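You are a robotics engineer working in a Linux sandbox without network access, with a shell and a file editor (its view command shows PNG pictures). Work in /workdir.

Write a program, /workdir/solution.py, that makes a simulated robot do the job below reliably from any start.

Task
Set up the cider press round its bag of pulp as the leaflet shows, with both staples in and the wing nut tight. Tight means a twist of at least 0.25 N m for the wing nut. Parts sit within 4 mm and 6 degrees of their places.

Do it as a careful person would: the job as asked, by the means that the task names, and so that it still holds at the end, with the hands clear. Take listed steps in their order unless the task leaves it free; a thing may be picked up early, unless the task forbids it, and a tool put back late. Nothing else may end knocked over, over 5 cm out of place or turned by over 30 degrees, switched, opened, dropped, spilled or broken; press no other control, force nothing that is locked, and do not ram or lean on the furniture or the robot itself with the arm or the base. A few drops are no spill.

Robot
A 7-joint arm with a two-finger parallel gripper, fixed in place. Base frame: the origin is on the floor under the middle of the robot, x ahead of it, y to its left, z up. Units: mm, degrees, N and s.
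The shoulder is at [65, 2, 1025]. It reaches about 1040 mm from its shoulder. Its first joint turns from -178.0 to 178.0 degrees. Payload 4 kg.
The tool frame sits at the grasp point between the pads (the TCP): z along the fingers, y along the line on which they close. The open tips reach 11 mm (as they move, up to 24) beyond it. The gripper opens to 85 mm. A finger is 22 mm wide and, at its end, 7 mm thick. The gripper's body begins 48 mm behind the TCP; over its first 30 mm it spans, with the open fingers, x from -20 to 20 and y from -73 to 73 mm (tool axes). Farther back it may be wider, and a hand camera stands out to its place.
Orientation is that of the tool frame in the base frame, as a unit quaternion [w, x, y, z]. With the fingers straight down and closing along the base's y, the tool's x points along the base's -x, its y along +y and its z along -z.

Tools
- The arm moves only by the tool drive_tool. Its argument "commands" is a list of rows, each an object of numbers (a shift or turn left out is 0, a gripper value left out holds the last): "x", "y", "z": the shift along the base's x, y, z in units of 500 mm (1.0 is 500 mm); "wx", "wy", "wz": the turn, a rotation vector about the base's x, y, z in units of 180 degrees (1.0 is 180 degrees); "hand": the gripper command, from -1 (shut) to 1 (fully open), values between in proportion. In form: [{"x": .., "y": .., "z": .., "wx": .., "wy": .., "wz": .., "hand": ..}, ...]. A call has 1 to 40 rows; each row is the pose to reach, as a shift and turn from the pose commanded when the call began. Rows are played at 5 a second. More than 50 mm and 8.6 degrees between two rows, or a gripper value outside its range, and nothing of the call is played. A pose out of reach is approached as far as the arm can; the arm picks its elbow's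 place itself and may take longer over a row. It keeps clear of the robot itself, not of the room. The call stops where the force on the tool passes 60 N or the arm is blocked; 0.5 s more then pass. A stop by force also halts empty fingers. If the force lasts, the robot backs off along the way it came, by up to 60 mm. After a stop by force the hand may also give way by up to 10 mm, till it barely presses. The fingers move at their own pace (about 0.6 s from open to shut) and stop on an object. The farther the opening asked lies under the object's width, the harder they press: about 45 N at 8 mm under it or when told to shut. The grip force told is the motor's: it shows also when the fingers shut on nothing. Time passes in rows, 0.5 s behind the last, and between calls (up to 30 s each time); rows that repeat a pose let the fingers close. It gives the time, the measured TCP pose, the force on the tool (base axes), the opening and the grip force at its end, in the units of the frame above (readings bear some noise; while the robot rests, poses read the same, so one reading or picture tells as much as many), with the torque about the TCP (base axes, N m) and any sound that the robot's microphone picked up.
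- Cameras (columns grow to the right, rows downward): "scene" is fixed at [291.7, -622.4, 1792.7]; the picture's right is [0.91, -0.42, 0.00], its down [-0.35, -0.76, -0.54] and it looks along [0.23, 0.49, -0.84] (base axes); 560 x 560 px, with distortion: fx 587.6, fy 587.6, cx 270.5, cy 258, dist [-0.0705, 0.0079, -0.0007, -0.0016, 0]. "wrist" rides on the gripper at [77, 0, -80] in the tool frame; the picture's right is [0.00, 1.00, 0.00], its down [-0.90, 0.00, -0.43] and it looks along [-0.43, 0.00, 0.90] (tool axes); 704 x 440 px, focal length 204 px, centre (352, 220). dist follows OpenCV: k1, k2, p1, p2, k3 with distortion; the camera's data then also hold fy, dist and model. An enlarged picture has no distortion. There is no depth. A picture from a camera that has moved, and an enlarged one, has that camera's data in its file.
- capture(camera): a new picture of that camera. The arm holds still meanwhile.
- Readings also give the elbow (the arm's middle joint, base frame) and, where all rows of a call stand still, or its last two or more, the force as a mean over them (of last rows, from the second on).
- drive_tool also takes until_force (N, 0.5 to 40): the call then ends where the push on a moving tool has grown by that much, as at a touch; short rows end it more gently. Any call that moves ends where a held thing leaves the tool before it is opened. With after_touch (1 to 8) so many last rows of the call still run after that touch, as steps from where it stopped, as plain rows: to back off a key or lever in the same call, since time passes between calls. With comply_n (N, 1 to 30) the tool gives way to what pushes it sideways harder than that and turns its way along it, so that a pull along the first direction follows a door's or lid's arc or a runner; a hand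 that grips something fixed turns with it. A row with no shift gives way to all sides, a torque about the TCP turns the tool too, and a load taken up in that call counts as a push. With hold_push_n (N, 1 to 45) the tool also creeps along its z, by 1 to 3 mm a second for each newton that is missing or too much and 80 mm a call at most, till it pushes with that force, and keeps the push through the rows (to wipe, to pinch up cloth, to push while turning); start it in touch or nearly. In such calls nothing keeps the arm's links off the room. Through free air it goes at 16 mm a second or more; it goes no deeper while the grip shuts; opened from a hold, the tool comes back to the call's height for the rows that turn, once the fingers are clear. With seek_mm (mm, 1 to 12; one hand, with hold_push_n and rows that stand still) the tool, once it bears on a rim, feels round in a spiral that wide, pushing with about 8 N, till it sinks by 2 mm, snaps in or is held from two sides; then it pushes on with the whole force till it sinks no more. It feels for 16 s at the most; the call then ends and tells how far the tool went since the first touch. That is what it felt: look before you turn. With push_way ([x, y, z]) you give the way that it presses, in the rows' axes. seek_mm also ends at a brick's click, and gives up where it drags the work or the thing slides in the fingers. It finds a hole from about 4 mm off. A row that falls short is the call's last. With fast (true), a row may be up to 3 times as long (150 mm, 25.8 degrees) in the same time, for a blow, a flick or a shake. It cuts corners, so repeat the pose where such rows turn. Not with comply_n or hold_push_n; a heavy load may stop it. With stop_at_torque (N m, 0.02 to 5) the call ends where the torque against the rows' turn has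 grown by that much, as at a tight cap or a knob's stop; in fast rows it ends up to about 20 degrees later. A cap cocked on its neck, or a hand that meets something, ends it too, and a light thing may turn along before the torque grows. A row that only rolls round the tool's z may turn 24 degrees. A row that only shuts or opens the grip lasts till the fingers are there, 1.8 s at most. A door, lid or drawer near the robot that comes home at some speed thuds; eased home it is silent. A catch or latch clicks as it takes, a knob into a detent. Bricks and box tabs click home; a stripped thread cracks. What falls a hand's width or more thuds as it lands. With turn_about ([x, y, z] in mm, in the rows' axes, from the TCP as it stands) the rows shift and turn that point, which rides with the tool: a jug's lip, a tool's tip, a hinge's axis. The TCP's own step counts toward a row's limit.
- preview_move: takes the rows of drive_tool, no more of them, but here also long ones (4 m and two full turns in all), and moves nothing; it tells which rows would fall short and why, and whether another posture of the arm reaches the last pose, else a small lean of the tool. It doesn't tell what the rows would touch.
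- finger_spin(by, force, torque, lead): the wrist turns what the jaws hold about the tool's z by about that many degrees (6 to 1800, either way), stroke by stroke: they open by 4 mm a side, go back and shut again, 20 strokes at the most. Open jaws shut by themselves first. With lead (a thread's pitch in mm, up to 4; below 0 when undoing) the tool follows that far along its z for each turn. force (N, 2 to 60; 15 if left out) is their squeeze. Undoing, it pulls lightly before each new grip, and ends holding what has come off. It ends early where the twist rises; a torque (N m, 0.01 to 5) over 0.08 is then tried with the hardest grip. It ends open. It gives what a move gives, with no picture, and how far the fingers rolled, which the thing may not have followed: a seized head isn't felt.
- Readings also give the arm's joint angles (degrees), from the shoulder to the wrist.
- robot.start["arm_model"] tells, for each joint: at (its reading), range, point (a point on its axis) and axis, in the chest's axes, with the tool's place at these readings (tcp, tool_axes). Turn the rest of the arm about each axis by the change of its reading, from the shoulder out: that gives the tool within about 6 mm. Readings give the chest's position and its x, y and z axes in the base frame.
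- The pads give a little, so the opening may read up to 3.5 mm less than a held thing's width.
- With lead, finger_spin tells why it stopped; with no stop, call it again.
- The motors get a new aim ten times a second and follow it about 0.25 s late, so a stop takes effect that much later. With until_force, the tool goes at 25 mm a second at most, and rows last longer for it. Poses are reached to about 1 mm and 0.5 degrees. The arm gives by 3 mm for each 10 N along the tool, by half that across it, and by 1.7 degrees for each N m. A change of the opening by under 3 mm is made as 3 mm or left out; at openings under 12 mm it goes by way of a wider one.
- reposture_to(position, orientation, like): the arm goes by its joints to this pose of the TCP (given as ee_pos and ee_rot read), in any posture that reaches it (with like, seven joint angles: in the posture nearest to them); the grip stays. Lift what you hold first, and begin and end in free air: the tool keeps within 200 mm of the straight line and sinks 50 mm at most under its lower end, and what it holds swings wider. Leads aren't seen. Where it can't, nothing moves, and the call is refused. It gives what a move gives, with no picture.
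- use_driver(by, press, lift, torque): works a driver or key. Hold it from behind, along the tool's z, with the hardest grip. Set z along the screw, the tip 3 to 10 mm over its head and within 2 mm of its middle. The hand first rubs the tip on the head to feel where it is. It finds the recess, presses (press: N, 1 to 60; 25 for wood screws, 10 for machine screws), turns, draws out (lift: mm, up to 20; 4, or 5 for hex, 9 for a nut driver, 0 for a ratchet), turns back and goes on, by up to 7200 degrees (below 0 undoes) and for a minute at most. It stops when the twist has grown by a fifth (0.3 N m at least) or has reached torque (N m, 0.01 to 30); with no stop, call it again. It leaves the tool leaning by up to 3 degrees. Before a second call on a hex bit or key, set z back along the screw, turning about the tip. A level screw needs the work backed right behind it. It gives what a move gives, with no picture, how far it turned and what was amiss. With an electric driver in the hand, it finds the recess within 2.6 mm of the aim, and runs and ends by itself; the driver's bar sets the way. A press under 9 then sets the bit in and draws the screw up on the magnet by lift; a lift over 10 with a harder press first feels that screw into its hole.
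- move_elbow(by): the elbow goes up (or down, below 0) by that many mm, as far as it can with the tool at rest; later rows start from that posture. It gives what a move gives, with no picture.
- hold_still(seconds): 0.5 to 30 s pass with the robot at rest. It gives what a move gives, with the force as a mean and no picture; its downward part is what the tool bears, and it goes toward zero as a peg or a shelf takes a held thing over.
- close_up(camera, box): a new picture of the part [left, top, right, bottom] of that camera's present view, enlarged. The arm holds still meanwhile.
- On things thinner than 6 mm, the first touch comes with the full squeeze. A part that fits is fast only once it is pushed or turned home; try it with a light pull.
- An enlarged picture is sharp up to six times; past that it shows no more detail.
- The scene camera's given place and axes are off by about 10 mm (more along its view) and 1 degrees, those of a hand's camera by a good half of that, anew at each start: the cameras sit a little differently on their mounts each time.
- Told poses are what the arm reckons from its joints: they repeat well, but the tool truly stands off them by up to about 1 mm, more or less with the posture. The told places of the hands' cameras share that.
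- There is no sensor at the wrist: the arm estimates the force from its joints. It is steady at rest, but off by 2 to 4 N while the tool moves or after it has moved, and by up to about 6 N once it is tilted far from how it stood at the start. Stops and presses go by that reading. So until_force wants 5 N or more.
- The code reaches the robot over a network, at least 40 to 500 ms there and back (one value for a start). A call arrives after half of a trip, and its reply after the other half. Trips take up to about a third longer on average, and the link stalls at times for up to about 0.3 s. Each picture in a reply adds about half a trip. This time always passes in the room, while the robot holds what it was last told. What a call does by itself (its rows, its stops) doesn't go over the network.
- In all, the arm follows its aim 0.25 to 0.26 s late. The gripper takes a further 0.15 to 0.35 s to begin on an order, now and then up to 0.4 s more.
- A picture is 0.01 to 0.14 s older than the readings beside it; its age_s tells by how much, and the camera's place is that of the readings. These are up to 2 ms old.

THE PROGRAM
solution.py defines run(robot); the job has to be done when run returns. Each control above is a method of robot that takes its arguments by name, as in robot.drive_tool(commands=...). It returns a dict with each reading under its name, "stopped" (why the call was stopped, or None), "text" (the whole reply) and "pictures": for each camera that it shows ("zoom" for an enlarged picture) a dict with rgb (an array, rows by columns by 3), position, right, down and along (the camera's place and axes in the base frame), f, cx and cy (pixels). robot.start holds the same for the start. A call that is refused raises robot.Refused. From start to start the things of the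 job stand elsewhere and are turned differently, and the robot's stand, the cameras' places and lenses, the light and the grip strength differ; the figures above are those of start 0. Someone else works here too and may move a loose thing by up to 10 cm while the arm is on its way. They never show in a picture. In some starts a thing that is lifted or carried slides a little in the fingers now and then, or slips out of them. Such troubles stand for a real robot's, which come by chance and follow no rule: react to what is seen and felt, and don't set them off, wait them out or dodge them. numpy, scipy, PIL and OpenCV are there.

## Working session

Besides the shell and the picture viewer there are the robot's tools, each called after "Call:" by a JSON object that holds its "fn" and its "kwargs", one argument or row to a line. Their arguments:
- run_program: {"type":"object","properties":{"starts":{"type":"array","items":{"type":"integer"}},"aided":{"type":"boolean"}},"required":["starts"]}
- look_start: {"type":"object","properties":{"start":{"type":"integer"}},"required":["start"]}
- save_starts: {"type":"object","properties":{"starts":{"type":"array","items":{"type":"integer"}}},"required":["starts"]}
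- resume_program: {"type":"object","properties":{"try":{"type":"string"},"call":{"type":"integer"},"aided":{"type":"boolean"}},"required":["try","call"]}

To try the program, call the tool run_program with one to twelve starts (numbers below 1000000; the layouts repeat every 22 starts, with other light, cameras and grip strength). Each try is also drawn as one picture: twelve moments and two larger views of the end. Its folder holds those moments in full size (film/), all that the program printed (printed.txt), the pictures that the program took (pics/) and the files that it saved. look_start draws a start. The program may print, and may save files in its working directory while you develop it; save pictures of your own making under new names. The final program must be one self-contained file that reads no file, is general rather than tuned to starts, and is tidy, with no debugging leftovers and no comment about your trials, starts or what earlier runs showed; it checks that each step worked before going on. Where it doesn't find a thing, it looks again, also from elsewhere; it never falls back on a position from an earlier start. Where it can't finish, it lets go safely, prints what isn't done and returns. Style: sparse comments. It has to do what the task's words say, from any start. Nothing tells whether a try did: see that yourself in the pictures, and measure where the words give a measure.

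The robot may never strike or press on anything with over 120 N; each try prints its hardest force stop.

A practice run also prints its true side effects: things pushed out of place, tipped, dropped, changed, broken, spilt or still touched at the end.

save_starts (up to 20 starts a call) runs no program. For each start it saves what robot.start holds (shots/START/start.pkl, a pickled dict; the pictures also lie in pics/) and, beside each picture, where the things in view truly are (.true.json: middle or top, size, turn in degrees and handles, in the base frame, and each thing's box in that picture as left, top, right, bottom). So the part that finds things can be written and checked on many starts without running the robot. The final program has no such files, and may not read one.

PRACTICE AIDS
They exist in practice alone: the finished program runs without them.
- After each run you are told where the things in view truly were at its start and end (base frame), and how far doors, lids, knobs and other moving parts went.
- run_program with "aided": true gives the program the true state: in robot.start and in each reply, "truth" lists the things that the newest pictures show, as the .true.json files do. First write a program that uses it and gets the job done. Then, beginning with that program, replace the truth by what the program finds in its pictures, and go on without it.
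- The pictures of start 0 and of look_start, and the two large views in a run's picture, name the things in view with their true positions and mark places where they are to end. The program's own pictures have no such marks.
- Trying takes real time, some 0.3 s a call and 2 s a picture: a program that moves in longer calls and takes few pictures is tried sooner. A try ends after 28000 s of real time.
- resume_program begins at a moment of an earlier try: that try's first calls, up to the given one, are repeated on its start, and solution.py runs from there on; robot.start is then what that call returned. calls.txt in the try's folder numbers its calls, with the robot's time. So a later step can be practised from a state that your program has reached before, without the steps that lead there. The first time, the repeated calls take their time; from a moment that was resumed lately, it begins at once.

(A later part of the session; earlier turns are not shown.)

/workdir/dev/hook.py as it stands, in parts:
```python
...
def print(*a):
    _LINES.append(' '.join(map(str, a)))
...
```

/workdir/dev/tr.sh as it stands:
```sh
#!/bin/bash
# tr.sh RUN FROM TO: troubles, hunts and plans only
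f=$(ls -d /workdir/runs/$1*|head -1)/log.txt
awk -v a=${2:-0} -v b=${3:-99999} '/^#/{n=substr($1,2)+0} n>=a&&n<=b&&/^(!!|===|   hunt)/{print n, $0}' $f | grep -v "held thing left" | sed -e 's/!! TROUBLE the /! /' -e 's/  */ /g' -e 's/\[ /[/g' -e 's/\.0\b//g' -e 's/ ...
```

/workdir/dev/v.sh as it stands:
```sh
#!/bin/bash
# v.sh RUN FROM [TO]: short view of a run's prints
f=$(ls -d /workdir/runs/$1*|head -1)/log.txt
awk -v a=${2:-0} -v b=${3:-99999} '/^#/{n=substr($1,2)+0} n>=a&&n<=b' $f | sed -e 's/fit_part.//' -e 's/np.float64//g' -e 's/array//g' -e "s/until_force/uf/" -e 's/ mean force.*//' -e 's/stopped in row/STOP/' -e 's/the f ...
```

Call:
{"fn": "run_program", "kwargs": {
  "starts": [0,2,7,9],
  "aided": true
}}

```text
start 0: the program ran to its end; ended at 410 s after 173 calls; force stops 0; side effects: none; picture: runs/019_start0/film.png
truly, at the start (base frame, mm): basket half middle [476.0, -69.0, 791.0], turned 176.0 degrees; locking staple middle [497.0, -230.0, 772.0], turned -90.0 degrees; half lid middle [776.0, -171.0, 757.0], turned -104.0 degrees; notched block middle [454.0, 106.0, 753.0], turned -87.0 degrees; plain block middle [599.0, 228.0, 752.0], turned 70.0 degrees; basket half middle [650.0, 106.0, 791.0], turned -87.0 degrees; locking staple middle [497.0, 130.0, 772.0], turned -90.0 degrees; half lid middle [608.0, -275.0, 757.0], turned -130.0 degrees; notched block middle [507.0, 309.0, 753.0], turned -128.0 degrees; plain block middle [684.0, 322.0, 752.0], turned -1.0 degrees; pressure plate middle [728.0, -516.0, 751.0], turned 108.0 degrees; wing nut middle [712.0, -407.0, 758.0], turned -22.0 degrees
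truly, at the end (base frame, mm): basket half middle [615.0, -9.0, 823.0], turned 90.0 degrees; locking staple middle [526.0, -50.0, 870.0], turned -90.0 degrees; half lid middle [776.0, -171.0, 757.0], turned -104.0 degrees; notched block middle [454.0, 106.0, 753.0], turned -87.0 degrees; plain block middle [599.0, 228.0, 752.0], turned 70.0 degrees; basket half middle [615.0, -91.0, 823.0], turned -90.0 degrees; locking staple middle [591.0, 66.0, 765.0], turned -169.0 degrees; half lid middle [608.0, -275.0, 757.0], turned -130.0 degrees; notched block middle [507.0, 309.0, 753.0], turned -128.0 degrees; plain block middle [684.0, 322.0, 752.0], turned -1.0 degrees; pressure plate middle [728.0, -516.0, 751.0], turned 108.0 degrees; wing nut middle [712.0, -407.0, 758.0], turned -22.0 degrees; leaflet middle [926.0, 156.0, 873.0], turned -77.0 degrees
#102 staple left the fingers; #171 staple is out of reach; #173 Stopped: the staple is out of reach. Not fitted: [3 troubles]

start 2: the program ran to its end; ended at 465 s after 126 calls; force stops 0; side effects: none; picture: runs/019_start2/film.png
truly, at the start (base frame, mm): basket half middle [712.0, -161.0, 791.0], turned 60.0 degrees; locking staple middle [497.0, -180.0, 772.0], turned -90.0 degrees; half lid middle [525.0, -517.0, 757.0], turned -69.0 degrees; notched block middle [551.0, 329.0, 753.0], turned -81.0 degrees; plain block middle [753.0, 412.0, 752.0], turned -90.0 degrees; basket half middle [757.0, 139.0, 791.0], turned 150.0 degrees; locking staple middle [497.0, 180.0, 772.0], turned -90.0 degrees; half lid middle [474.0, -317.0, 757.0], turned -168.0 degrees; notched block middle [584.0, 200.0, 753.0], turned -179.0 degrees; plain block middle [661.0, 351.0, 752.0], turned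 -98.0 degrees; pressure plate middle [574.0, -304.0, 751.0], turned -80.0 degrees; wing nut middle [901.0, -275.0, 758.0], turned -157.0 degrees
truly, at the end (base frame, mm): basket half middle [615.0, 40.0, 823.0], turned 90.0 degrees; locking staple middle [497.0, -180.0, 772.0], turned -90.0 degrees; half lid middle [525.0, -517.0, 757.0], turned -69.0 degrees; notched block middle [551.0, 329.0, 753.0], turned -81.0 degrees; plain block middle [753.0, 412.0, 752.0], turned -90.0 degrees; basket half middle [642.0, 220.0, 780.0], turned -98.0 degrees; locking staple middle [497.0, 180.0, 772.0], turned -90.0 degrees; half lid middle [474.0, -317.0, 757.0], turned -168.0 degrees; notched block middle [564.0, 181.0, 753.0], turned 149.0 degrees; plain block middle [663.0, 363.0, 752.0], turned -97.0 degrees; pressure plate middle [574.0, -304.0, 751.0], turned -80.0 degrees; wing nut middle [901.0, -275.0, 758.0], turned -157.0 degrees
#53 basket half left the fingers; #123 basket half is lost; #126 Stopped: the basket half is lost. Not fitted: ba [3 troubles]

start 7: the program ran to its end; ended at 489 s after 199 calls; force stops 0; side effects: cp lid1 on the floor; cp lid1 was dropped, not set down; picture: runs/019_start7/film.png
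truly, at the start (base frame, mm): basket half middle [719.0, -127.0, 791.0], turned 55.0 degrees; locking staple middle [397.0, -180.0, 772.0], turned -90.0 degrees; half lid middle [517.0, -232.0, 757.0], turned 77.0 degrees; notched block middle [401.0, 329.0, 753.0], turned -78.0 degrees; plain block middle [594.0, 305.0, 752.0], turned 179.0 degrees; basket half middle [585.0, 214.0, 791.0], turned 82.0 degrees; locking staple middle [397.0, 180.0, 772.0], turned -90.0 degrees; half lid middle [408.0, -385.0, 757.0], turned 112.0 degrees; notched block middle [453.0, 320.0, 753.0], turned -90.0 degrees; plain block middle [649.0, 414.0, 752.0], turned 51.0 degrees; pressure plate middle [550.0, -466.0, 751.0], turned 164.0 degrees; wing nut middle [630.0, -347.0, 758.0], turned 58.0 degrees
truly, at the end (base frame, mm): basket half middle [515.0, -41.0, 823.0], turned -90.0 degrees; locking staple middle [425.0, 0.0, 870.0], turned -90.0 degrees; half lid middle [516.0, -40.0, 879.0], turned -90.0 degrees; notched block middle [401.0, 329.0, 753.0], turned -78.0 degrees; plain block middle [594.0, 305.0, 752.0], turned 179.0 degrees; basket half middle [515.0, 40.0, 823.0], turned 90.0 degrees; locking staple middle [605.0, -1.0, 870.0], turned 91.0 degrees; notched block middle [453.0, 320.0, 753.0], turned -90.0 degrees; plain block middle [649.0, 414.0, 752.0], turned 51.0 degrees; wing nut middle [630.0, -347.0, 758.0], turned 58.0 degrees
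#105 half lid left the fingers; #146 half lid left the fingers; #197 half lid is lost; #199 Stopped: the half lid is lost. Not fitted: half  [4 troubles]

start 9: the program ran to its end; ended at 1383 s after 567 calls; force stops 0; side effects: none; picture: runs/019_start9/film.png
truly, at the start (base frame, mm): basket half middle [730.0, -129.0, 791.0], turned 57.0 degrees; locking staple middle [497.0, -180.0, 772.0], turned -90.0 degrees; half lid middle [598.0, -295.0, 757.0], turned -82.0 degrees; notched block middle [533.0, 389.0, 753.0], turned -148.0 degrees; plain block middle [751.0, 357.0, 752.0], turned -61.0 degrees; basket half middle [662.0, 164.0, 791.0], turned 83.0 degrees; locking staple middle [497.0, 180.0, 772.0], turned -90.0 degrees; half lid middle [522.0, -420.0, 757.0], turned -78.0 degrees; notched block middle [570.0, 286.0, 753.0], turned -156.0 degrees; plain block middle [678.0, 330.0, 752.0], turned -92.0 degrees; pressure plate middle [562.0, -517.0, 751.0], turned -83.0 degrees; wing nut middle [829.0, -276.0, 758.0], turned -134.0 degrees
truly, at the end (base frame, mm): basket half middle [615.0, -40.0, 823.0], turned -90.0 degrees; locking staple middle [706.0, -1.0, 870.0], turned -91.0 degrees; half lid middle [616.0, 39.0, 879.0], turned 90.0 degrees; notched block middle [644.0, 0.0, 891.0], turned 90.0 degrees; plain block middle [617.0, -24.0, 910.0], turned 0.0 degrees; basket half middle [616.0, 41.0, 823.0], turned 90.0 degrees; locking staple middle [525.0, 1.0, 870.0], turned -90.0 degrees; half lid middle [615.0, -39.0, 879.0], turned -90.0 degrees; notched block middle [588.0, 0.0, 891.0], turned 90.0 degrees; plain block middle [616.0, 24.0, 910.0], turned -180.0 degrees; pressure plate middle [616.0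, 0.0, 933.0], turned -158.0 degrees; wing nut middle [549.0, -279.0, 758.0], turned -130.0 degrees
#35 basket half left the fingers; #97 staple left the fingers; #154 half lid left the fingers; #176 half lid left the fingers; #222 arm fell short of its goal; #226 arm fell short of its goal; #564 arm fell short of its goal; #567 Stopped: the arm fell short of its goal. Not fit [28 troubles]
```

```bash
cd /workdir/dev; for s in 0 2 7 9; do echo "-- $s"; W=170 ./tr.sh 019_start$s | grep -v "left the fingers" | awk '{k=$2$3$4$5} k!=p{print} {p=k}' | head -12; done; W=210 ./v.sh 019_start9 218 224 | grep -v -e drift -e "pic" | sed -e 's/work\///' -e 's/ F\[[^]]*\] M\[[^]]*\]//' | tail -7; W=210 ./v.sh 019_start9 560 564 | grep -v -e drift -e "pic" | sed -e 's/work\///' -e 's/ F\[[^]]*\] M\[[^]]*\]//' | tail -7
```

```text
-- 0
102 !! INJECT staple at [609 59 1047]
109 hunt staple 0.34 [700 -44 884] lie 1; 0.31 [706 -50 870] lie 0; 0.30 [701 -53 903] lie 0 3s TRUE [([526, -50, 870], -90, 0), ([591, 66, 765], -169, 21)]
127 hunt staple 0.37 [732 -124 767] lie 0; 0.30 [706 -50 870] lie 0; 0.20 [575 18 863] lie 1 3s TRUE [([526, -50, 870], -90, 0), ([591, 66, 765], -169, 21)]
145 hunt staple 0.41 [856 40 793] lie 1; 0.31 [706 -50 870] lie 0; 0.30 [866 35 802] lie 0 2s TRUE [([526, -50, 870], -90, 0), ([591, 66, 765], -169, 21)]
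165 hunt staple 0.44 [818 220 763] lie 1; 0.40 [823 233 788] lie 1; 0.39 [827 233 800] lie 1 2s TRUE [([526, -50, 870], -90, 0), ([591, 66, 765], -169, 21)]
171 ! staple is out of reach
-- 2
53 !! INJECT basket half at [720 152 977]
61 hunt basket half 0.31 [644 239 780] lie 1; 0.29 [641 215 777] lie 1; 0.27 [641 215 775] lie 1 22s TRUE [([615, 40, 823], 90, 0), ([642, 220, 780], -98, 90)]
73 hunt basket half 0.17 [621 79 921] lie 3; 0.15 [621 99 890] lie 1; 0.14 [566 80 907] lie 1 28s TRUE [([615, 40, 823], 90, 0), ([642, 220, 780], -98, 90)]
81 hunt basket half 0.07 [913 17 894] lie 2; 0.07 [898 42 896] lie 1; 0.06 [905 53 886] lie 1 22s TRUE [([615, 40, 823], 90, 0), ([642, 220, 780], -98, 90)]
87 hunt basket half 0.37 [641 215 778] lie 1; 0.32 [642 217 779] lie 1; 0.31 [644 238 779] lie 1 26s TRUE [([615, 40, 823], 90, 0), ([642, 220, 780], -98, 90)]
105 hunt basket half 0.35 [641 215 778] lie 1; 0.27 [641 215 776] lie 1; 0.24 [644 238 785] lie 1 25s TRUE [([615, 40, 823], 90, 0), ([642, 220, 780], -98, 90)]
117 hunt basket half 0.03 [834 84 791] lie 0; 0.00 [974 178 1035] lie 0; 0.00 [965 196 1014] lie 0 16s TRUE [([615, 40, 823], 90, 0), ([642, 220, 780], -98, 90)]
123 hunt basket half 0.13 [651 236 791] lie 0; 0.11 [918 286 941] lie 1; 0.10 [908 262 939] lie 1 21s TRUE [([615, 40, 823], 90, 0), ([642, 220, 780], -98, 90)]
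123 ! basket half is lost
-- 7
105 !! INJECT half lid at [404 -376 1020]
112 hunt half lid 0.77 [431 -409 769] lie 1; 0.68 [420 -394 769] lie 1; 0.23 [448 -410 757] lie 0 7s TRUE [([517, -232, 757], 77, 0), ([432, -408, 769], 129, 90)]
146 !! INJECT half lid at [445 -308 1024]
153 hunt half lid 0.18 [323 -280 766] lie 1; 0.11 [261 -533 757] lie 0; 0.08 [324 -368 783] lie 1 7s TRUE [([516, -40, 879], -90, 0), ([402, -199, 13], -170, 151)]
159 hunt half lid 0.39 [551 -64 908] lie 2; 0.38 [536 -63 880] lie 2; 0.35 [553 -61 911] lie 0 7s TRUE [([516, -40, 879], -90, 0), ([402, -199, 13], -170, 151)]
185 hunt half lid 0.00 [558 -452 770] lie 0; 0.00 [552 -453 780] lie 0; 0.00 [536 -470 763] lie 0 7s TRUE [([516, -40, 879], -90, 0), ([402, -199, 13], -170, 151)]
191 hunt half lid 0.05 [566 -721 757] lie 0; 0.00 [560 -460 773] lie 0; 0.00 [571 -461 762] lie 0 8s TRUE [([516, -40, 879], -90, 0), ([402, -199, 13], -170, 151)]
197 hunt half lid 0.28 [454 -84 887] lie 2; 0.18 [480 -85 895] lie 1; 0.10 [476 -81 894] lie 0 8s TRUE [([516, -40, 879], -90, 0), ([402, -199, 13], -170, 151)]
197 ! half lid is lost
-- 9
43 hunt basket half 0.76 [665 147 790] lie 0; 0.76 [665 147 790] lie 0; 0.65 [665 147 790] lie 3 28s TRUE [([730, -129, 791], 57, 0), ([665, 145, 791], 92, 0)]
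97 !! INJECT staple at [496 181 1008]
104 hunt staple 0.49 [497 181 770] lie 0; 0.30 [525 1 869] lie 0; 0.20 [613 83 861] lie 1 2s TRUE [([497, -180, 772], -90, 0), ([497, 180, 772], -91, 0)]
154 !! INJECT half lid at [616 -232 1032]
161 hunt half lid 0.69 [556 -278 753] lie 2; 0.67 [555 -278 752] lie 2; 0.52 [557 -282 759] lie 0 8s TRUE [([555, -280, 753], 128, 151), ([522, -420, 757], -78, 0)]
184 hunt half lid 0.79 [525 -411 757] lie 0; 0.78 [525 -411 757] lie 0; 0.53 [521 -411 757] lie 0 8s TRUE [([555, -280, 753], 128, 151), ([524, -412, 757], -85, 0)]
222 ! arm fell short of its goal
237 hunt half lid 0.75 [549 -253 757] lie 0; 0.75 [549 -253 757] lie 0; 0.48 [557 -261 758] lie 0 8s TRUE [([549, -255, 757], -146, 0), ([615, -39, 879], -90, 0)]
268 !! INJECT notched block at [536 388 1021]
275 hunt notched block 0.92 [531 388 752] lie 3; 0.55 [531 387 751] lie 2; 0.55 [531 387 751] lie 2 7s TRUE [([531, 387, 752], -160, 90), ([570, 286, 753], -156, 0)]
314 ! arm fell short of its goal
329 ! notched block is not where it was
#219 t572 advance/set_aside/release n4 p[530.2 -261.4 802.5] gap 64.7 gf 0.0 q[19 70 40 136 -22 -60 -44] 
#220 t574 advance/set_aside/release/go/go n7 p[514.9 -243.7 812.3] gap 64.7 gf 0.1 q[22 68 39 139 -24 -61 -44] 
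#221 t578 advance/set_aside/release/go/go n5 p[478.3 -204.1 836.4] gap 64.7 gf 0.1 q[-33 74 -48 145 -45 -117 18] 
#222 t579 t/hunt/look_round/look_down/travel/go/go n9 p[479.8 -203.8 849.7] gap 64.7 gf 0.1 q[-35 73 -51 145 -46 -118 20] out of reach, approached as far as the arm can: row 
!! TROUBLE the arm fell short of its goal
#223 t581 back_off n4 p[479.8 -203.7 849.5] gap 68.0 gf 0.1 q[-34 73 -51 145 -47 -118 20] 
#224 t582 back_off n40 p[478.6 -202.1 848.4] gap 68.0 gf 0.0 q[-34 73 -51 145 -47 -118 20] out of reach, approached as far as the arm can: row 2 (row 2: joint 4, 6 at its
#561 t1374 advance/take/travel/go/go n9 p[449.4 -287.7 854. ] gap 50.1 gf 0.1 q[-106 105 -84 145 -18 -65 44] out of reach, approached as far as the arm can: row 2 (row 
!! TROUBLE the arm fell short of its goal
#562 t1376 back_off n4 p[449.3 -287.8 853.8] gap 50.1 gf 0.0 q[-106 105 -84 145 -18 -65 44] 
#563 t1377 back_off n9 p[446.9 -288.6 854.9] gap 50.1 gf 0.2 q[-106 105 -84 145 -18 -64 44] out of reach, approached as far as the arm can: row 2 (row 2: joint 4 at its
 plan wing nut [553.3 -284.2 759.4] cost 0.14 (([-1.3, 0. , 30.3]), 50, ([-30.1, 572.1, 771.5, 3.8, 13.4, -105.9]), ([0.1, 556.5, 973.1, -0. , 4.5, -0.1])) 0.1s
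#564 t1378 advance/take/travel/go/go n9 p[447.9 -290.4 879.5] gap 49.7 gf 0.1 q[-106 96 -84 145 -19 -61 36] out of reach, approached as far as the arm can: row 2 (row 2
!! TROUBLE the arm fell short of its goal
```

```bash
cd /workdir/dev; cat > slides.py <<'EOF'
import glob,re,sys,numpy as np
for f in sorted(sum((glob.glob(f'/workdir/runs/{r}*/log.txt') for r in sys.argv[1:]),[])):
    L=open(f).read().split('\n'); n=0
    for i,l in enumerate(L):
        if l.startswith('#') and 'inspect_hold' in l and ' pic' in l:
            n+=1; fits=[]
            for x in L[i+1:]:
                if x.startswith('#') or 'drift' in x: break
                if x.startswith('   fit'): fits.append(x)
            if not fits: continue
            m=re.findall(r'\[([^\]]*)\]',fits[0]); d,r=(np.array(a.split(),float) for a in m[:2])
            if np.linalg.norm(d)>4 or np.linalg.norm(r)>5 or len(fits)>1: print(f.split('/')[3],l.split()[0],len(fits),re.sub(r' +',' ',fits[-1].split(' moved')[0]),d,r,fits[-1].split()[-1])
EOF
python3 slides.py 017 019 | cut -c1-150; W=200 ./v.sh 017_start3 119 126 | grep -v -e drift | sed -e 's/work\///' -e 's/ F\[[^]]*\] M\[[^]]*\]//'
```

```text
017_start1 #57 17  fit basket half 0.61 [0.1 0.4 0.3] [-0.8  0.2  0.1] 1.2
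017_start3 #122 5  fit half lid 0.63 [ 0.3 -0.2  2.7] [-0.  -8.9  0.2] 9.0
017_start5 #156 1  fit half lid 0.83 [ 1.3 -0.3 -4.5] [ 0.5 -3.4  0.1] 3.6
017_start6 #57 5  fit basket half 0.69 [-1.8 -0.3  4.4] [ 0.5 -0.6 -0.2] 1.3
019_start9 #493 9  fit wing nut 0.71 [ 1.7  0.1 -6.1] [0.2 8.3 0.1] 89.4
019_start9 #521 1  fit wing nut 0.78 [ 4.1 -0.1 -1.6] [-1.2  2.5  0.3] 15.4
#119 t277 take n4 p[669.8 -496.9 786.3] gap 15.6 gf 43.9 q[-30 75 31 26 -22 68 -30] 
#120 t279 take/go/go n8 p[669.7 -497.2 845.7] gap 15.6 gf 43.5 q[-31 73 32 20 -21 76 -31] 
#121 t287 set_in_place/bring/travel/go/go n36 p[565. 51.4 1034.9] gap 15.6 gf 43.5 q[-11 32 -14 68 -9 85 105] 
#122 pic42 set_in_place/bring/inspect_hold
 fit half lid 0.59 moved [0.3 -0.2 2.7] [-0. -8.9 0.2] at [563.6 47.7 1003.4] yaw 89.7 tilt 8.8
 fit half lid 0.57 moved [1.6 -0.2 -0.9] [-0.3 -7.4 -0.7] at [563.5 47.9 1007.2] yaw 90.6 tilt 7.2
 fit half lid 0.64 moved [0.1 -0.2 1.1] [0.3 -2. -0.5] at [563.2 48.2 1006.1] yaw 91.1 tilt 9.1
 fit half lid 0.59 moved [1.6 -0.2 -2.8] [0.5 -0.2 -0.9] at [563.2 48.3 1006.5] yaw 90.7 tilt 9.0
 fit half lid 0.63 moved [-0.5 -0.1 1. ] [0.1 0. -0.5] at [563.1 48.1 1005.5] yaw 91.2 tilt 9.0
!! TROUBLE the half lid sits badly in the fingers
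#123 t289 set_in_place/bring/travel/go/go n7 p[567.6 44.2 1033.6] gap 15.6 gf 43.6 q[-17 36 -16 66 -15 88 109] 
#124 pic43 set_in_place/bring/inspect_hold
 fit half lid 0.71 moved [-0.8 -0.4 1.6] [0.9 0.4 0.1] at [563.9 45.4 1002.9] yaw 90.1 tilt 1.1
!! TROUBLE the half lid sits badly in the fingers
#125 t295 put_down/set_aside/travel/go/go n23 p[556.5 -224.4 857.9] gap 15.6 gf 43.9 q[-36 34 -1 104 -38 29 80] 
#126 pic44 put_down/set_aside/inspect_hold
 fit half lid 0.79 moved [-1.1 -0.2 1.2] [0.9 -0.1 0.7] at [556.9 -222.4 826. ] yaw -0.1 tilt 1.0
```

```bash
cd /workdir/src; wc -l *; cat a_geo.py b_parts.py
```

```text
  191 a_geo.py
  194 b_parts.py
  430 c_see.py
  173 d_arm.py
  755 e_job.py
 1743 total
"""Sets up the cider press: basket halves, staples, half lids, blocks, pressure plate, wing nut."""
import contextlib
import functools
import itertools

import cv2
import numpy as np
from numpy.linalg import inv, norm
from scipy.ndimage import gaussian_filter1d
from scipy.spatial import cKDTree
from scipy.spatial.transform import Rotation

# ---------------------------------------------------------------- geometry (mm, degrees, 4x4 poses)

UP = np.array([0.0, 0.0, 1.0])


def unit(v):
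    v = np.asarray(v, float)
    return v / np.maximum(norm(v, axis=-1, keepdims=True), 1e-9)


def wrap(angle, period=360.0):
    return (angle + period / 2) % period - period / 2


def rotation(vector):
    return cv2.Rodrigues(np.radians(np.asarray(vector, float)))[0]


def rotvec(R):
    return Rotation.from_matrix(R[:3, :3]).as_rotvec(degrees=True)


def frame(R, p):
    T = np.eye(4)
    T[:3, :3], T[:3, 3] = R, p
    return T


def pose(x=0.0, y=0.0, z=0.0, yaw=0.0):
    return frame(rotation([0, 0, yaw]), [x, y, z])


def apply(T, points):
    return np.asarray(points, float) @ T[:3, :3].T + T[:3, 3]


def shifted(T, shift):
    return frame(T[:3, :3], T[:3, 3] + shift)


def turned(T, vector, about=None):
    about = T[:3, 3] if about is None else about
    R = rotation(vector)
    return frame(R @ T[:3, :3], about + R @ (T[:3, 3] - about))


def yaw_of(T):
    return np.degrees(np.arctan2(T[1, 0], T[0, 0]))


def angle_between(a, b):
    return np.degrees(np.arccos(np.clip(unit(a) @ unit(b), -1, 1)))


def prism(outline, z0, z1, top=None):
    ends = (outline, z0), (outline if top is None else top, z1)
    return np.array([np.c_[o, np.full(len(o), z)] for o, z in ends], float)


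def box(x0, x1, y0, y1, z0, z1):
    return prism([(x0, y0), (x1, y0), (x1, y1), (x0, y1)], z0, z1)


def arc(r, angles, x=0.0, y=0.0):
    return np.c_[x + r * np.cos(np.radians(angles)), y + r * np.sin(np.radians(angles))]


def drum(r, z0, z1, x=0.0, y=0.0, n=32, top=None):
    angles = np.arange(n) * 360 / n
    return prism(arc(r, angles, x, y), z0, z1, arc(top or r, angles, x, y))


def band(r0, r1, z0, z1, angles):
    inner, outer = arc(r0, angles), arc(r1, angles)
    return [prism([inner[k], outer[k], outer[k + 1], inner[k + 1]], z0, z1) for k in range(len(angles) - 1)]


def round_about(solids, *yaws):
    return [apply(pose(yaw=yaw), s) for yaw in yaws for s in solids]


def face_normals(solid):
    """Outward normals of a prism's sides, then of its two ends, and a point on each."""
    middle = solid.mean((0, 1))
    ahead = np.roll(solid, -1, axis=1)
    sides = np.cross(ahead[0] - solid[0], solid[1] - solid[0])
    normals = unit(np.vstack([sides, np.cross(solid - middle, ahead - middle).sum(1)]))
    at = np.vstack([solid[0], solid[:, 0]])
    return normals * np.sign(((at - middle) * normals).sum(1))[:, None], at


def surface_points(solids, step):
    points = []
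    for s in solids:
        loop = np.hstack([np.linspace(s[:, k - 1], s[:, k], int(norm(s[0, k] - s[0, k - 1]) / step) + 1,
                                      endpoint=False).swapaxes(0, 1) for k in range(s.shape[1])])
        points.append(np.linspace(loop[0], loop[1], int(norm(loop[1, 0] - loop[0, 0]) / step) + 2).reshape(-1, 3))
        for end in loop:
            rings = int(norm(end - end.mean(0), axis=1).min() / step) + 1
            points.append(np.linspace(end.mean(0), end, rings, endpoint=False).reshape(-1, 3))
    points = np.vstack(points)
    return points[np.unique(np.round(points / (0.5 * step)), axis=0, return_index=True)[1]]


class Shape:
    """A union of convex prisms with points along its edges; marks are rims drawn on a face."""

    def __init__(self, solids, marks=(), step=3.0):
        self.solids = solids
        faces = [face_normals(s) for s in solids]
        self.planes = np.vstack([np.c_[n, -(n * at).sum(1)] for n, at in faces]).astype(np.float32)
        ends = np.cumsum([0] + [len(n) for n, _ in faces])
        self.faces = [slice(a, b) for a, b in zip(ends, ends[1:])]
        self.corners = np.vstack([s.reshape(-1, 3) for s in solids])
        self.middle = (self.corners.min(0) + self.corners.max(0)) / 2
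        self.radius = norm(self.corners - self.middle, axis=1).max()
        self.marks, self.step = marks, step

    def skin(self):
        return surface_points(self.solids, 6.0)

    def edges(self):
        """Rows of point, direction and the normals of the two faces; and which rows are marks."""
        rows, marked = [], []
        for k, s in enumerate([*self.solids, *self.marks]):
            normals, n, mark = face_normals(s)[0], s.shape[1], k >= len(self.solids)
            for i in range(n):
                lines = [(s[1, i], s[1, (i + 1) % n], n + 1), (s[0, i], s[0, (i + 1) % n], n),
                         (s[0, i], s[1, i], (i - 1) % n)]
                for a, b, other in lines[:1 if mark else 3]:
                    count = max(1, round(norm(b - a) / self.step))
                    rows += [(a + (b - a) * (j + 0.5) / count, unit(b - a), normals[i], normals[other])
                             for j in range(count)]
                    marked += [mark] * count
        rows, marked = np.array(rows), np.array(marked)
        point, _, one, two = rows.swapaxes(0, 1)
        flush = np.zeros(len(rows), bool)
        for f, g in ((one, two), (two, one)):
            beyond = point + 0.6 * unit(g - f * (f * g).sum(1, keepdims=True))
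            flush |= (self.distance(beyond - 0.25 * f) < 0) & (self.distance(beyond + 0.25 * f) > 0)
        keep = marked | ~(flush & ((one * two).sum(1) < 0.85)) & (self.distance(point) > -0.2)
        return rows[keep], marked[keep]

    def distance(self, points):
        """A lower bound of each point's distance from the shape, negative inside."""
        d = self.planes[:, :3] @ points.astype(np.float32).T + self.planes[:, 3:]
        return np.min([d[faces].max(0) for faces in self.faces], axis=0)

    def field(self):
        """The distances on a coarse grid round the shape, and its first corner."""
        low, high = self.corners.min(0) - 90, self.corners.max(0) + 90
        grid = np.stack(np.meshgrid(*(np.arange(a, b, 8) for a, b in zip(low, high)), indexing='ij'), -1)
        return np.array([self.distance(sheet.reshape(-1, 3)) for sheet in grid]).reshape(grid.shape[:3]), low

    def least_distance(self, points, limit):
        field, low = self.field
        cells = np.clip(((points - low) / 8 + 0.5).astype(int), 0, np.array(field.shape) - 1)
        rough = field[tuple(cells.T)]
        near = rough < min(limit + 7, rough.min() + 14)
        return min(limit, float(self.distance(points[near]).min())) if near.any() else limit

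    def hides(self, points, eye, grow=-0.3):
        a = self.planes[:, :3] @ points.astype(np.float32).T + (self.planes[:, 3:] - np.float32(grow))
        b = (self.planes[:, :3] @ eye + self.planes[:, 3] - grow).astype(np.float32)[:, None]
        t = a / np.where(a == b, 1e-6, a - b)
        enter, leave = np.where(b < a, t, 0), np.where(b < a, 1, np.where(a > 0, -1, np.where(b > 0, t, 1)))
        return np.any([enter[faces].max(0, initial=0) < leave[faces].min(0, initial=1) for faces in self.faces], axis=0)

    def visible_edges(self, eye):
        rows, marked = self.edges
        point, _, one, two = rows.swapaxes(0, 1)
        front1, front2 = (((eye - point) * n).sum(1) > 0 for n in (one, two))
        crease = front1 & ((one * two).sum(1) < 0.85)
        rows = rows[np.where(marked, front2, (front1 ^ front2) | crease)]
        return rows[~self.hides(rows[:, 0], eye)]


# ---------------------------------------------------------------- the parts, the press and the hand

TABLE = 740.0
TRAY_FLOOR, BASKET_TOP, BAG_TOP, SPINDLE_TOP = 32.0, 134.0, 122.0, 220.0


def spread(points, count):
    chosen, gaps = [0], np.full(len(points), np.inf)
    while len(chosen) < count:
        gaps = np.minimum(gaps, norm(points - points[chosen[-1]], axis=1))
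        chosen.append(int(gaps.argmax()))
    return points[chosen]


class Kind:
    """A sort of thing: its shape, the colours of its solids, its own turn of symmetry, its grips
    (point, closing direction, width, cost) and its places in the frame of the press. It comes down
    aside (along its own x) and is lined up at the entry height over its place. Tipped lists the other
    ways it can lie, the easiest to right first; let go with a lean under righting, it falls upright."""

    def __init__(self, name, shape, colours, period=360, grips=(), places=(), entry=15, aside=0, tipped=(), righting=0):
        self.name, self.shape, self.period, self.places = name, shape, period, places
        self.entry, self.aside, self.righting = entry, aside, righting
        self.rests = [self.grounded(frame(rotation(turn), 0) @ pose(*-shape.middle), 0) for turn in ([0, 0, 0], *tipped)]
        self.grips = [(np.array(at, float), unit(axis), width, cost) for at, axis, width, cost in grips]
        self.spots = {}
        for colour, solids, count in colours:
            skins = [(surface_points([s], 6.0), s.mean((0, 1))) for s in solids]
            self.spots[colour] = spread(np.vstack([p + 3.5 * unit(middle - p) for p, middle in skins]), count)

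    def bottom(self, T):
        return apply(T, self.shape.corners)[:, 2].min()

    def grounded(self, T, height):
        return shifted(T, (height - self.bottom(T)) * UP)


def level(angle):
    return np.append(arc(1, angle)[0], 0)


def make_press():
    guide = box(81.5, 90, -8, 8, TRAY_FLOOR, 41)
    guide[1, [0, 3], 0] = 85
    rim = band(104, 108.6, TRAY_FLOOR, 46, np.arange(0, 361, 10))
    spout = box(-134.5, -108.6, -13.8, 13.8, 26.5, 36.5)
    feet = round_about([box(108, 131.5, -13.6, 13.6, 0, 4.7)], 0, 120, 240)
    bag = [drum(62, TRAY_FLOOR, 40, top=64.5), drum(64.5, 40, 72, top=66), drum(66, 72, 108, top=65),
           drum(65, 108, BAG_TOP, top=60.1)]
    solids = [drum(108.6, 26.5, TRAY_FLOOR, n=36), *rim, spout, *feet, *bag,
              drum(7.8, BAG_TOP, 214, n=24), drum(7.8, 214, SPINDLE_TOP, n=24, top=5.3),
              *round_about([drum(7.25, 4.7, 11.1, x=120, n=6)], 0, 120, 240),
              *round_about([guide], 40, 90, 140, 220, 270, 320),
              *round_about([box(68, 86, -1.1, 1.1, TRAY_FLOOR, 40)], 0, 180)]
    return Kind('press', Shape(solids), [('red', rim, 18), ('red', rim + feet + [spout], 30), ('wood', bag[2:], 10)])


def make_half():
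    staves = round_about([box(70.45, 78.95, -9.6, 9.6, 0, 102)], *range(-80, 81, 20))
    hoops = [s for z in (15, 80.3) for s in band(78.95, 81.6, z, z + 13.8, np.linspace(-86, 86, 13))]
    lugs = [box(2.2, 20, side * 78, side * 99, 80.5, 102) for side in (1, -1)]
    fins = [box(2.7, 7, side * 56.4, side * 70.4, 93.8, 102) for side in (1, -1)]
    holes = [drum(3.8, 101.9, 102, 11, side * 90.1, n=12) for side in (1, -1)]
    grips = [(74.7 * level(a) + 99 * UP, level(a), 11, abs(a) / 15) for a in range(-60, 61, 20)]
    grips += [(74.7 * level(a) + 55 * UP, level(a), 10, 9) for a in (-80, 80)]
    return Kind('basket half', Shape(staves + hoops + lugs + fins, holes, step=4.0),
                [('wood', staves, 36), ('dark', lugs, 6)], 360, grips,
                [pose(z=TRAY_FLOOR, yaw=yaw) for yaw in (90, -90)], aside=3,
                tipped=[(0, 90, 0), (0, -90, 0), (180, 0, 0)], righting=20)


def make_staple():
    corners = (13, 19, 0), (-13, 19, 90), (-13, 3, 180), (13, 3, 270)
    head = prism(np.vstack([arc(3, a + np.arange(0, 91, 30), x, z) for x, z, a in corners]), -4, 4)[:, :, [0, 2, 1]]
    legs = [drum(3, -29.6, 0.5, x, n=12) for x in (11, -11)]
    grips = [((0, 0, 12), (0, 1, 0), 8, 0), ((0, 0, 15), (1, 0, 0), 32, 4), ((0, 0, -3.8), (0, 0, 1), 52, 6)]
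    return Kind('staple', Shape([head, *legs], step=1.5), [('grey', [head], 16)], 180, grips,
                [pose(x, 0, BASKET_TOP, 90) for x in (-90, 90)], entry=38, tipped=[(90, 0, 0)])


def make_lid():
    board = prism(arc(67.6, np.linspace(-82, 82, 17)), 0, 16)
    grips = [((48, 0, 27), level(a), 15, 0) for a in range(0, 180, 15)] + [((38.5, 0, 8), (1, 0, 0), 58, 9)]
    grips += [((x, side * y, 8), (0, 0, 1), 16, 3) for x, y in ((52, 30), (25, 50)) for side in (1, -1)]
    return Kind('half lid', Shape([board, drum(7.5, 16, 34, x=47.8, n=16)]), [('wood', [board], 24)], 360, grips,
                [pose(0, side * 0.6, BAG_TOP, side * 90) for side in (1, -1)], entry=20, aside=8,
                tipped=[(0, -90, 0), (0, -150, 0)], righting=65)


def make_notched():
    solids = [box(-56, 56, -12, 12, 0, 20)] + [box(a, b, -12, 12, 20, 26) for a, b in ((-56, -37), (-11, 11), (37, 56))]
    grips = [((x, 0, 14), (0, 1, 0), 24, abs(x) / 30) for x in (-44, -30, -24, 0, 24, 30, 44)]
    grips += [((x, 0, 13), (0, 0, 1), 26, 2) for x in (-46, 0, 46)]
    return Kind('notched block', Shape(solids), [('wood', solids[:1], 20)], 180, grips,
                [pose(x, 0, BAG_TOP + 16, 90) for x in (28, -28)], tipped=[(0, 90, 0), (180, 0, 0), (90, 0, 0)], righting=30)


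def make_plain():
    solids = [box(-52, 52, -12, 12, 0, 24)]
    grips = [((x, 0, 17), (0, 1, 0), 24, abs(x) / 30) for x in (-42, -33, -24, 0, 24, 33, 42)]
    return Kind('plain block', Shape(solids), [('green', solids, 20)], 180, grips,
                [pose(0, y, BAG_TOP + 36) for y in (24, -24)], tipped=[(0, 90, 0)], righting=30)


def make_plate():
    solids = [drum(34, 0, 6), drum(16.8, 6, 22)]
    grips = [((0, 0, z), level(a), width, cost) for z, width, cost in ((16, 34, 0), (3, 68, 9)) for a in range(0, 180, 15)]
    return Kind('pressure plate', Shape(solids, [drum(8.8, 21.9, 22)], step=2.0), [('dark', solids[:1], 20)], 0, grips,
                [pose(z=BAG_TOP + 60)], entry=50, tipped=[(180, 0, 0)], righting=70)


def make_nut():
    wing = prism([(15, 5), (48.3, 19), (48.3, 30), (40, 36), (15, 22.6)], -4, 4)[:, :, [0, 2, 1]]
    solids = [drum(16, 0, 23.7), *round_about([wing], 0, 180)]
    grips = [((0, 0, 14), level(90 + a), 32, (a / 14) ** 2) for a in (0, 20, -20, 35, -35)]
    grips += [((side * 34, 0, 22.8), (-side * 0.43, 0, 0.9), 18, 3) for side in (1, -1)]
    return Kind('wing nut', Shape(solids, [drum(8.2, 23.6, 23.7)], step=2.0), [('red', solids, 20)], 180, grips,
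                [pose(z=BAG_TOP + 82)], entry=28, tipped=[(89, 11, -11), (89, -11, 11)], righting=30)


def make_holder():
    block = box(-23.8, 23.8, -12, 12, 0, 36)
    return Kind('staple holder', Shape([block], step=2.0), [('brown', [box(-23.8, 23.8, -12, 12, 0, 24)], 16)], 180)


def make_leaflet():
    sheet, foot = (apply(turned(np.eye(4), [0, 30, 0]), box(0, 1, -214, 214, 1, top)) for top in (305, 40))
    return Kind('leaflet', Shape([sheet], step=6.0), [('white', [foot], 50)])


PRESS, HOLDER, LEAFLET = make_press(), make_holder(), make_leaflet()
HALF, STAPLE, LID, NOTCHED = make_half(), make_staple(), make_lid(), make_notched()
PLAIN, PLATE, NUT = make_plain(), make_plate(), make_nut()
CAMERA = frame(np.array([[0, 1, 0], [-0.9026, 0, -0.4305], [-0.4305, 0, 0.9026]]).T, [77, 0, -80.4])


def fingertip(gap):
    """How far the finger ends reach past the TCP at this opening."""
    return np.sqrt(57.15 ** 2 - (gap / 2 - 5.5) ** 2) - 32.3


@functools.lru_cache(maxsize=None)
def pad_shape(gap):
    y, z = gap / 2 + 0.3, fingertip(gap)
    outline = [(-11, z - 37.5), (11, z - 37.5), (11, z - 4), (10, z - 1.3), (7, z), (-7, z), (-10, z - 1.3), (-11, z - 4)]
    return Shape(round_about([prism(outline, y, y + 6.6)[:, :, [0, 2, 1]]], 0, 180), step=1.5)


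@functools.lru_cache(maxsize=None)
def hand_shape(gap, wrist=True):
    def link(outline, half_width):
        return prism(cv2.convexHull(np.float32(outline))[:, 0], -half_width, half_width)[:, :, [2, 0, 1]]

    def pivots(*places):
        return np.vstack([arc(6, np.arange(0, 360, 60), *p) for p in places])

    y, z = gap / 2, fingertip(gap)
    finger = [box(-11, 11, y, y + 7.5, z - 38, z),
              link([(y + 7, z - 5), (y + 14, z - 9), (y + 14, z - 50), (y + 7, z - 50)], 7),
              link(pivots((y + 7.5, z - 44.5), (y + 25.5, z - 51), (62, -87), (30, -84)), 13.5),
              link(pivots((y + 2, z - 55), (13, -77)), 19.5)]
    palm = [box(-20, 20, -30, 30, -80, -52), drum(39, -145, -72, n=12)]
    behind = [drum(47, -300, -145, n=12), box(55, 100, -22, 22, -118, -72), box(40, 100, -46, 46, -190, -148),
              box(-68, -35, -22, 22, -130, -78)]
    return Shape(round_about(finger, 0, 180) + palm + (behind if wrist else []))


class Thing:
    def __init__(self, kind, T, holder=None):
        self.kind, self.T, self.holder, self.place = kind, T, holder, None

    def bounds(self, margin):
        low, high = self.kind.shape.corners.min(0) - margin, self.kind.shape.corners.max(0) + margin
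        return apply(self.T, list(itertools.product(*zip(low, high))))

    @property
    def middle(self):
        return apply(self.T, self.kind.shape.middle)

    @property
    def lie(self):
        """Which of its kind's rests the thing is nearest to; 0 is upright."""
        return int(np.argmax(self.rest_axes()[..., 2].max(1)))

    def rest_axes(self):
        """For each rest, and its twin by symmetry, the direction in the room that would point up."""
        twin = [-1, -1, 1] if self.kind.period == 180 else 1
        return np.array([[rest[2, :3], rest[2, :3] * twin] for rest in self.kind.rests]) @ self.T[:3, :3].T

    def laid_flat(self, height):
        """The nearest pose in which the thing rests on a level top."""
        up = max(self.rest_axes()[self.lie], key=lambda axis: axis[2])
        return self.kind.grounded(turned(self.T, angle_between(up, UP) * unit(np.cross(up, UP)), self.middle), height)
```

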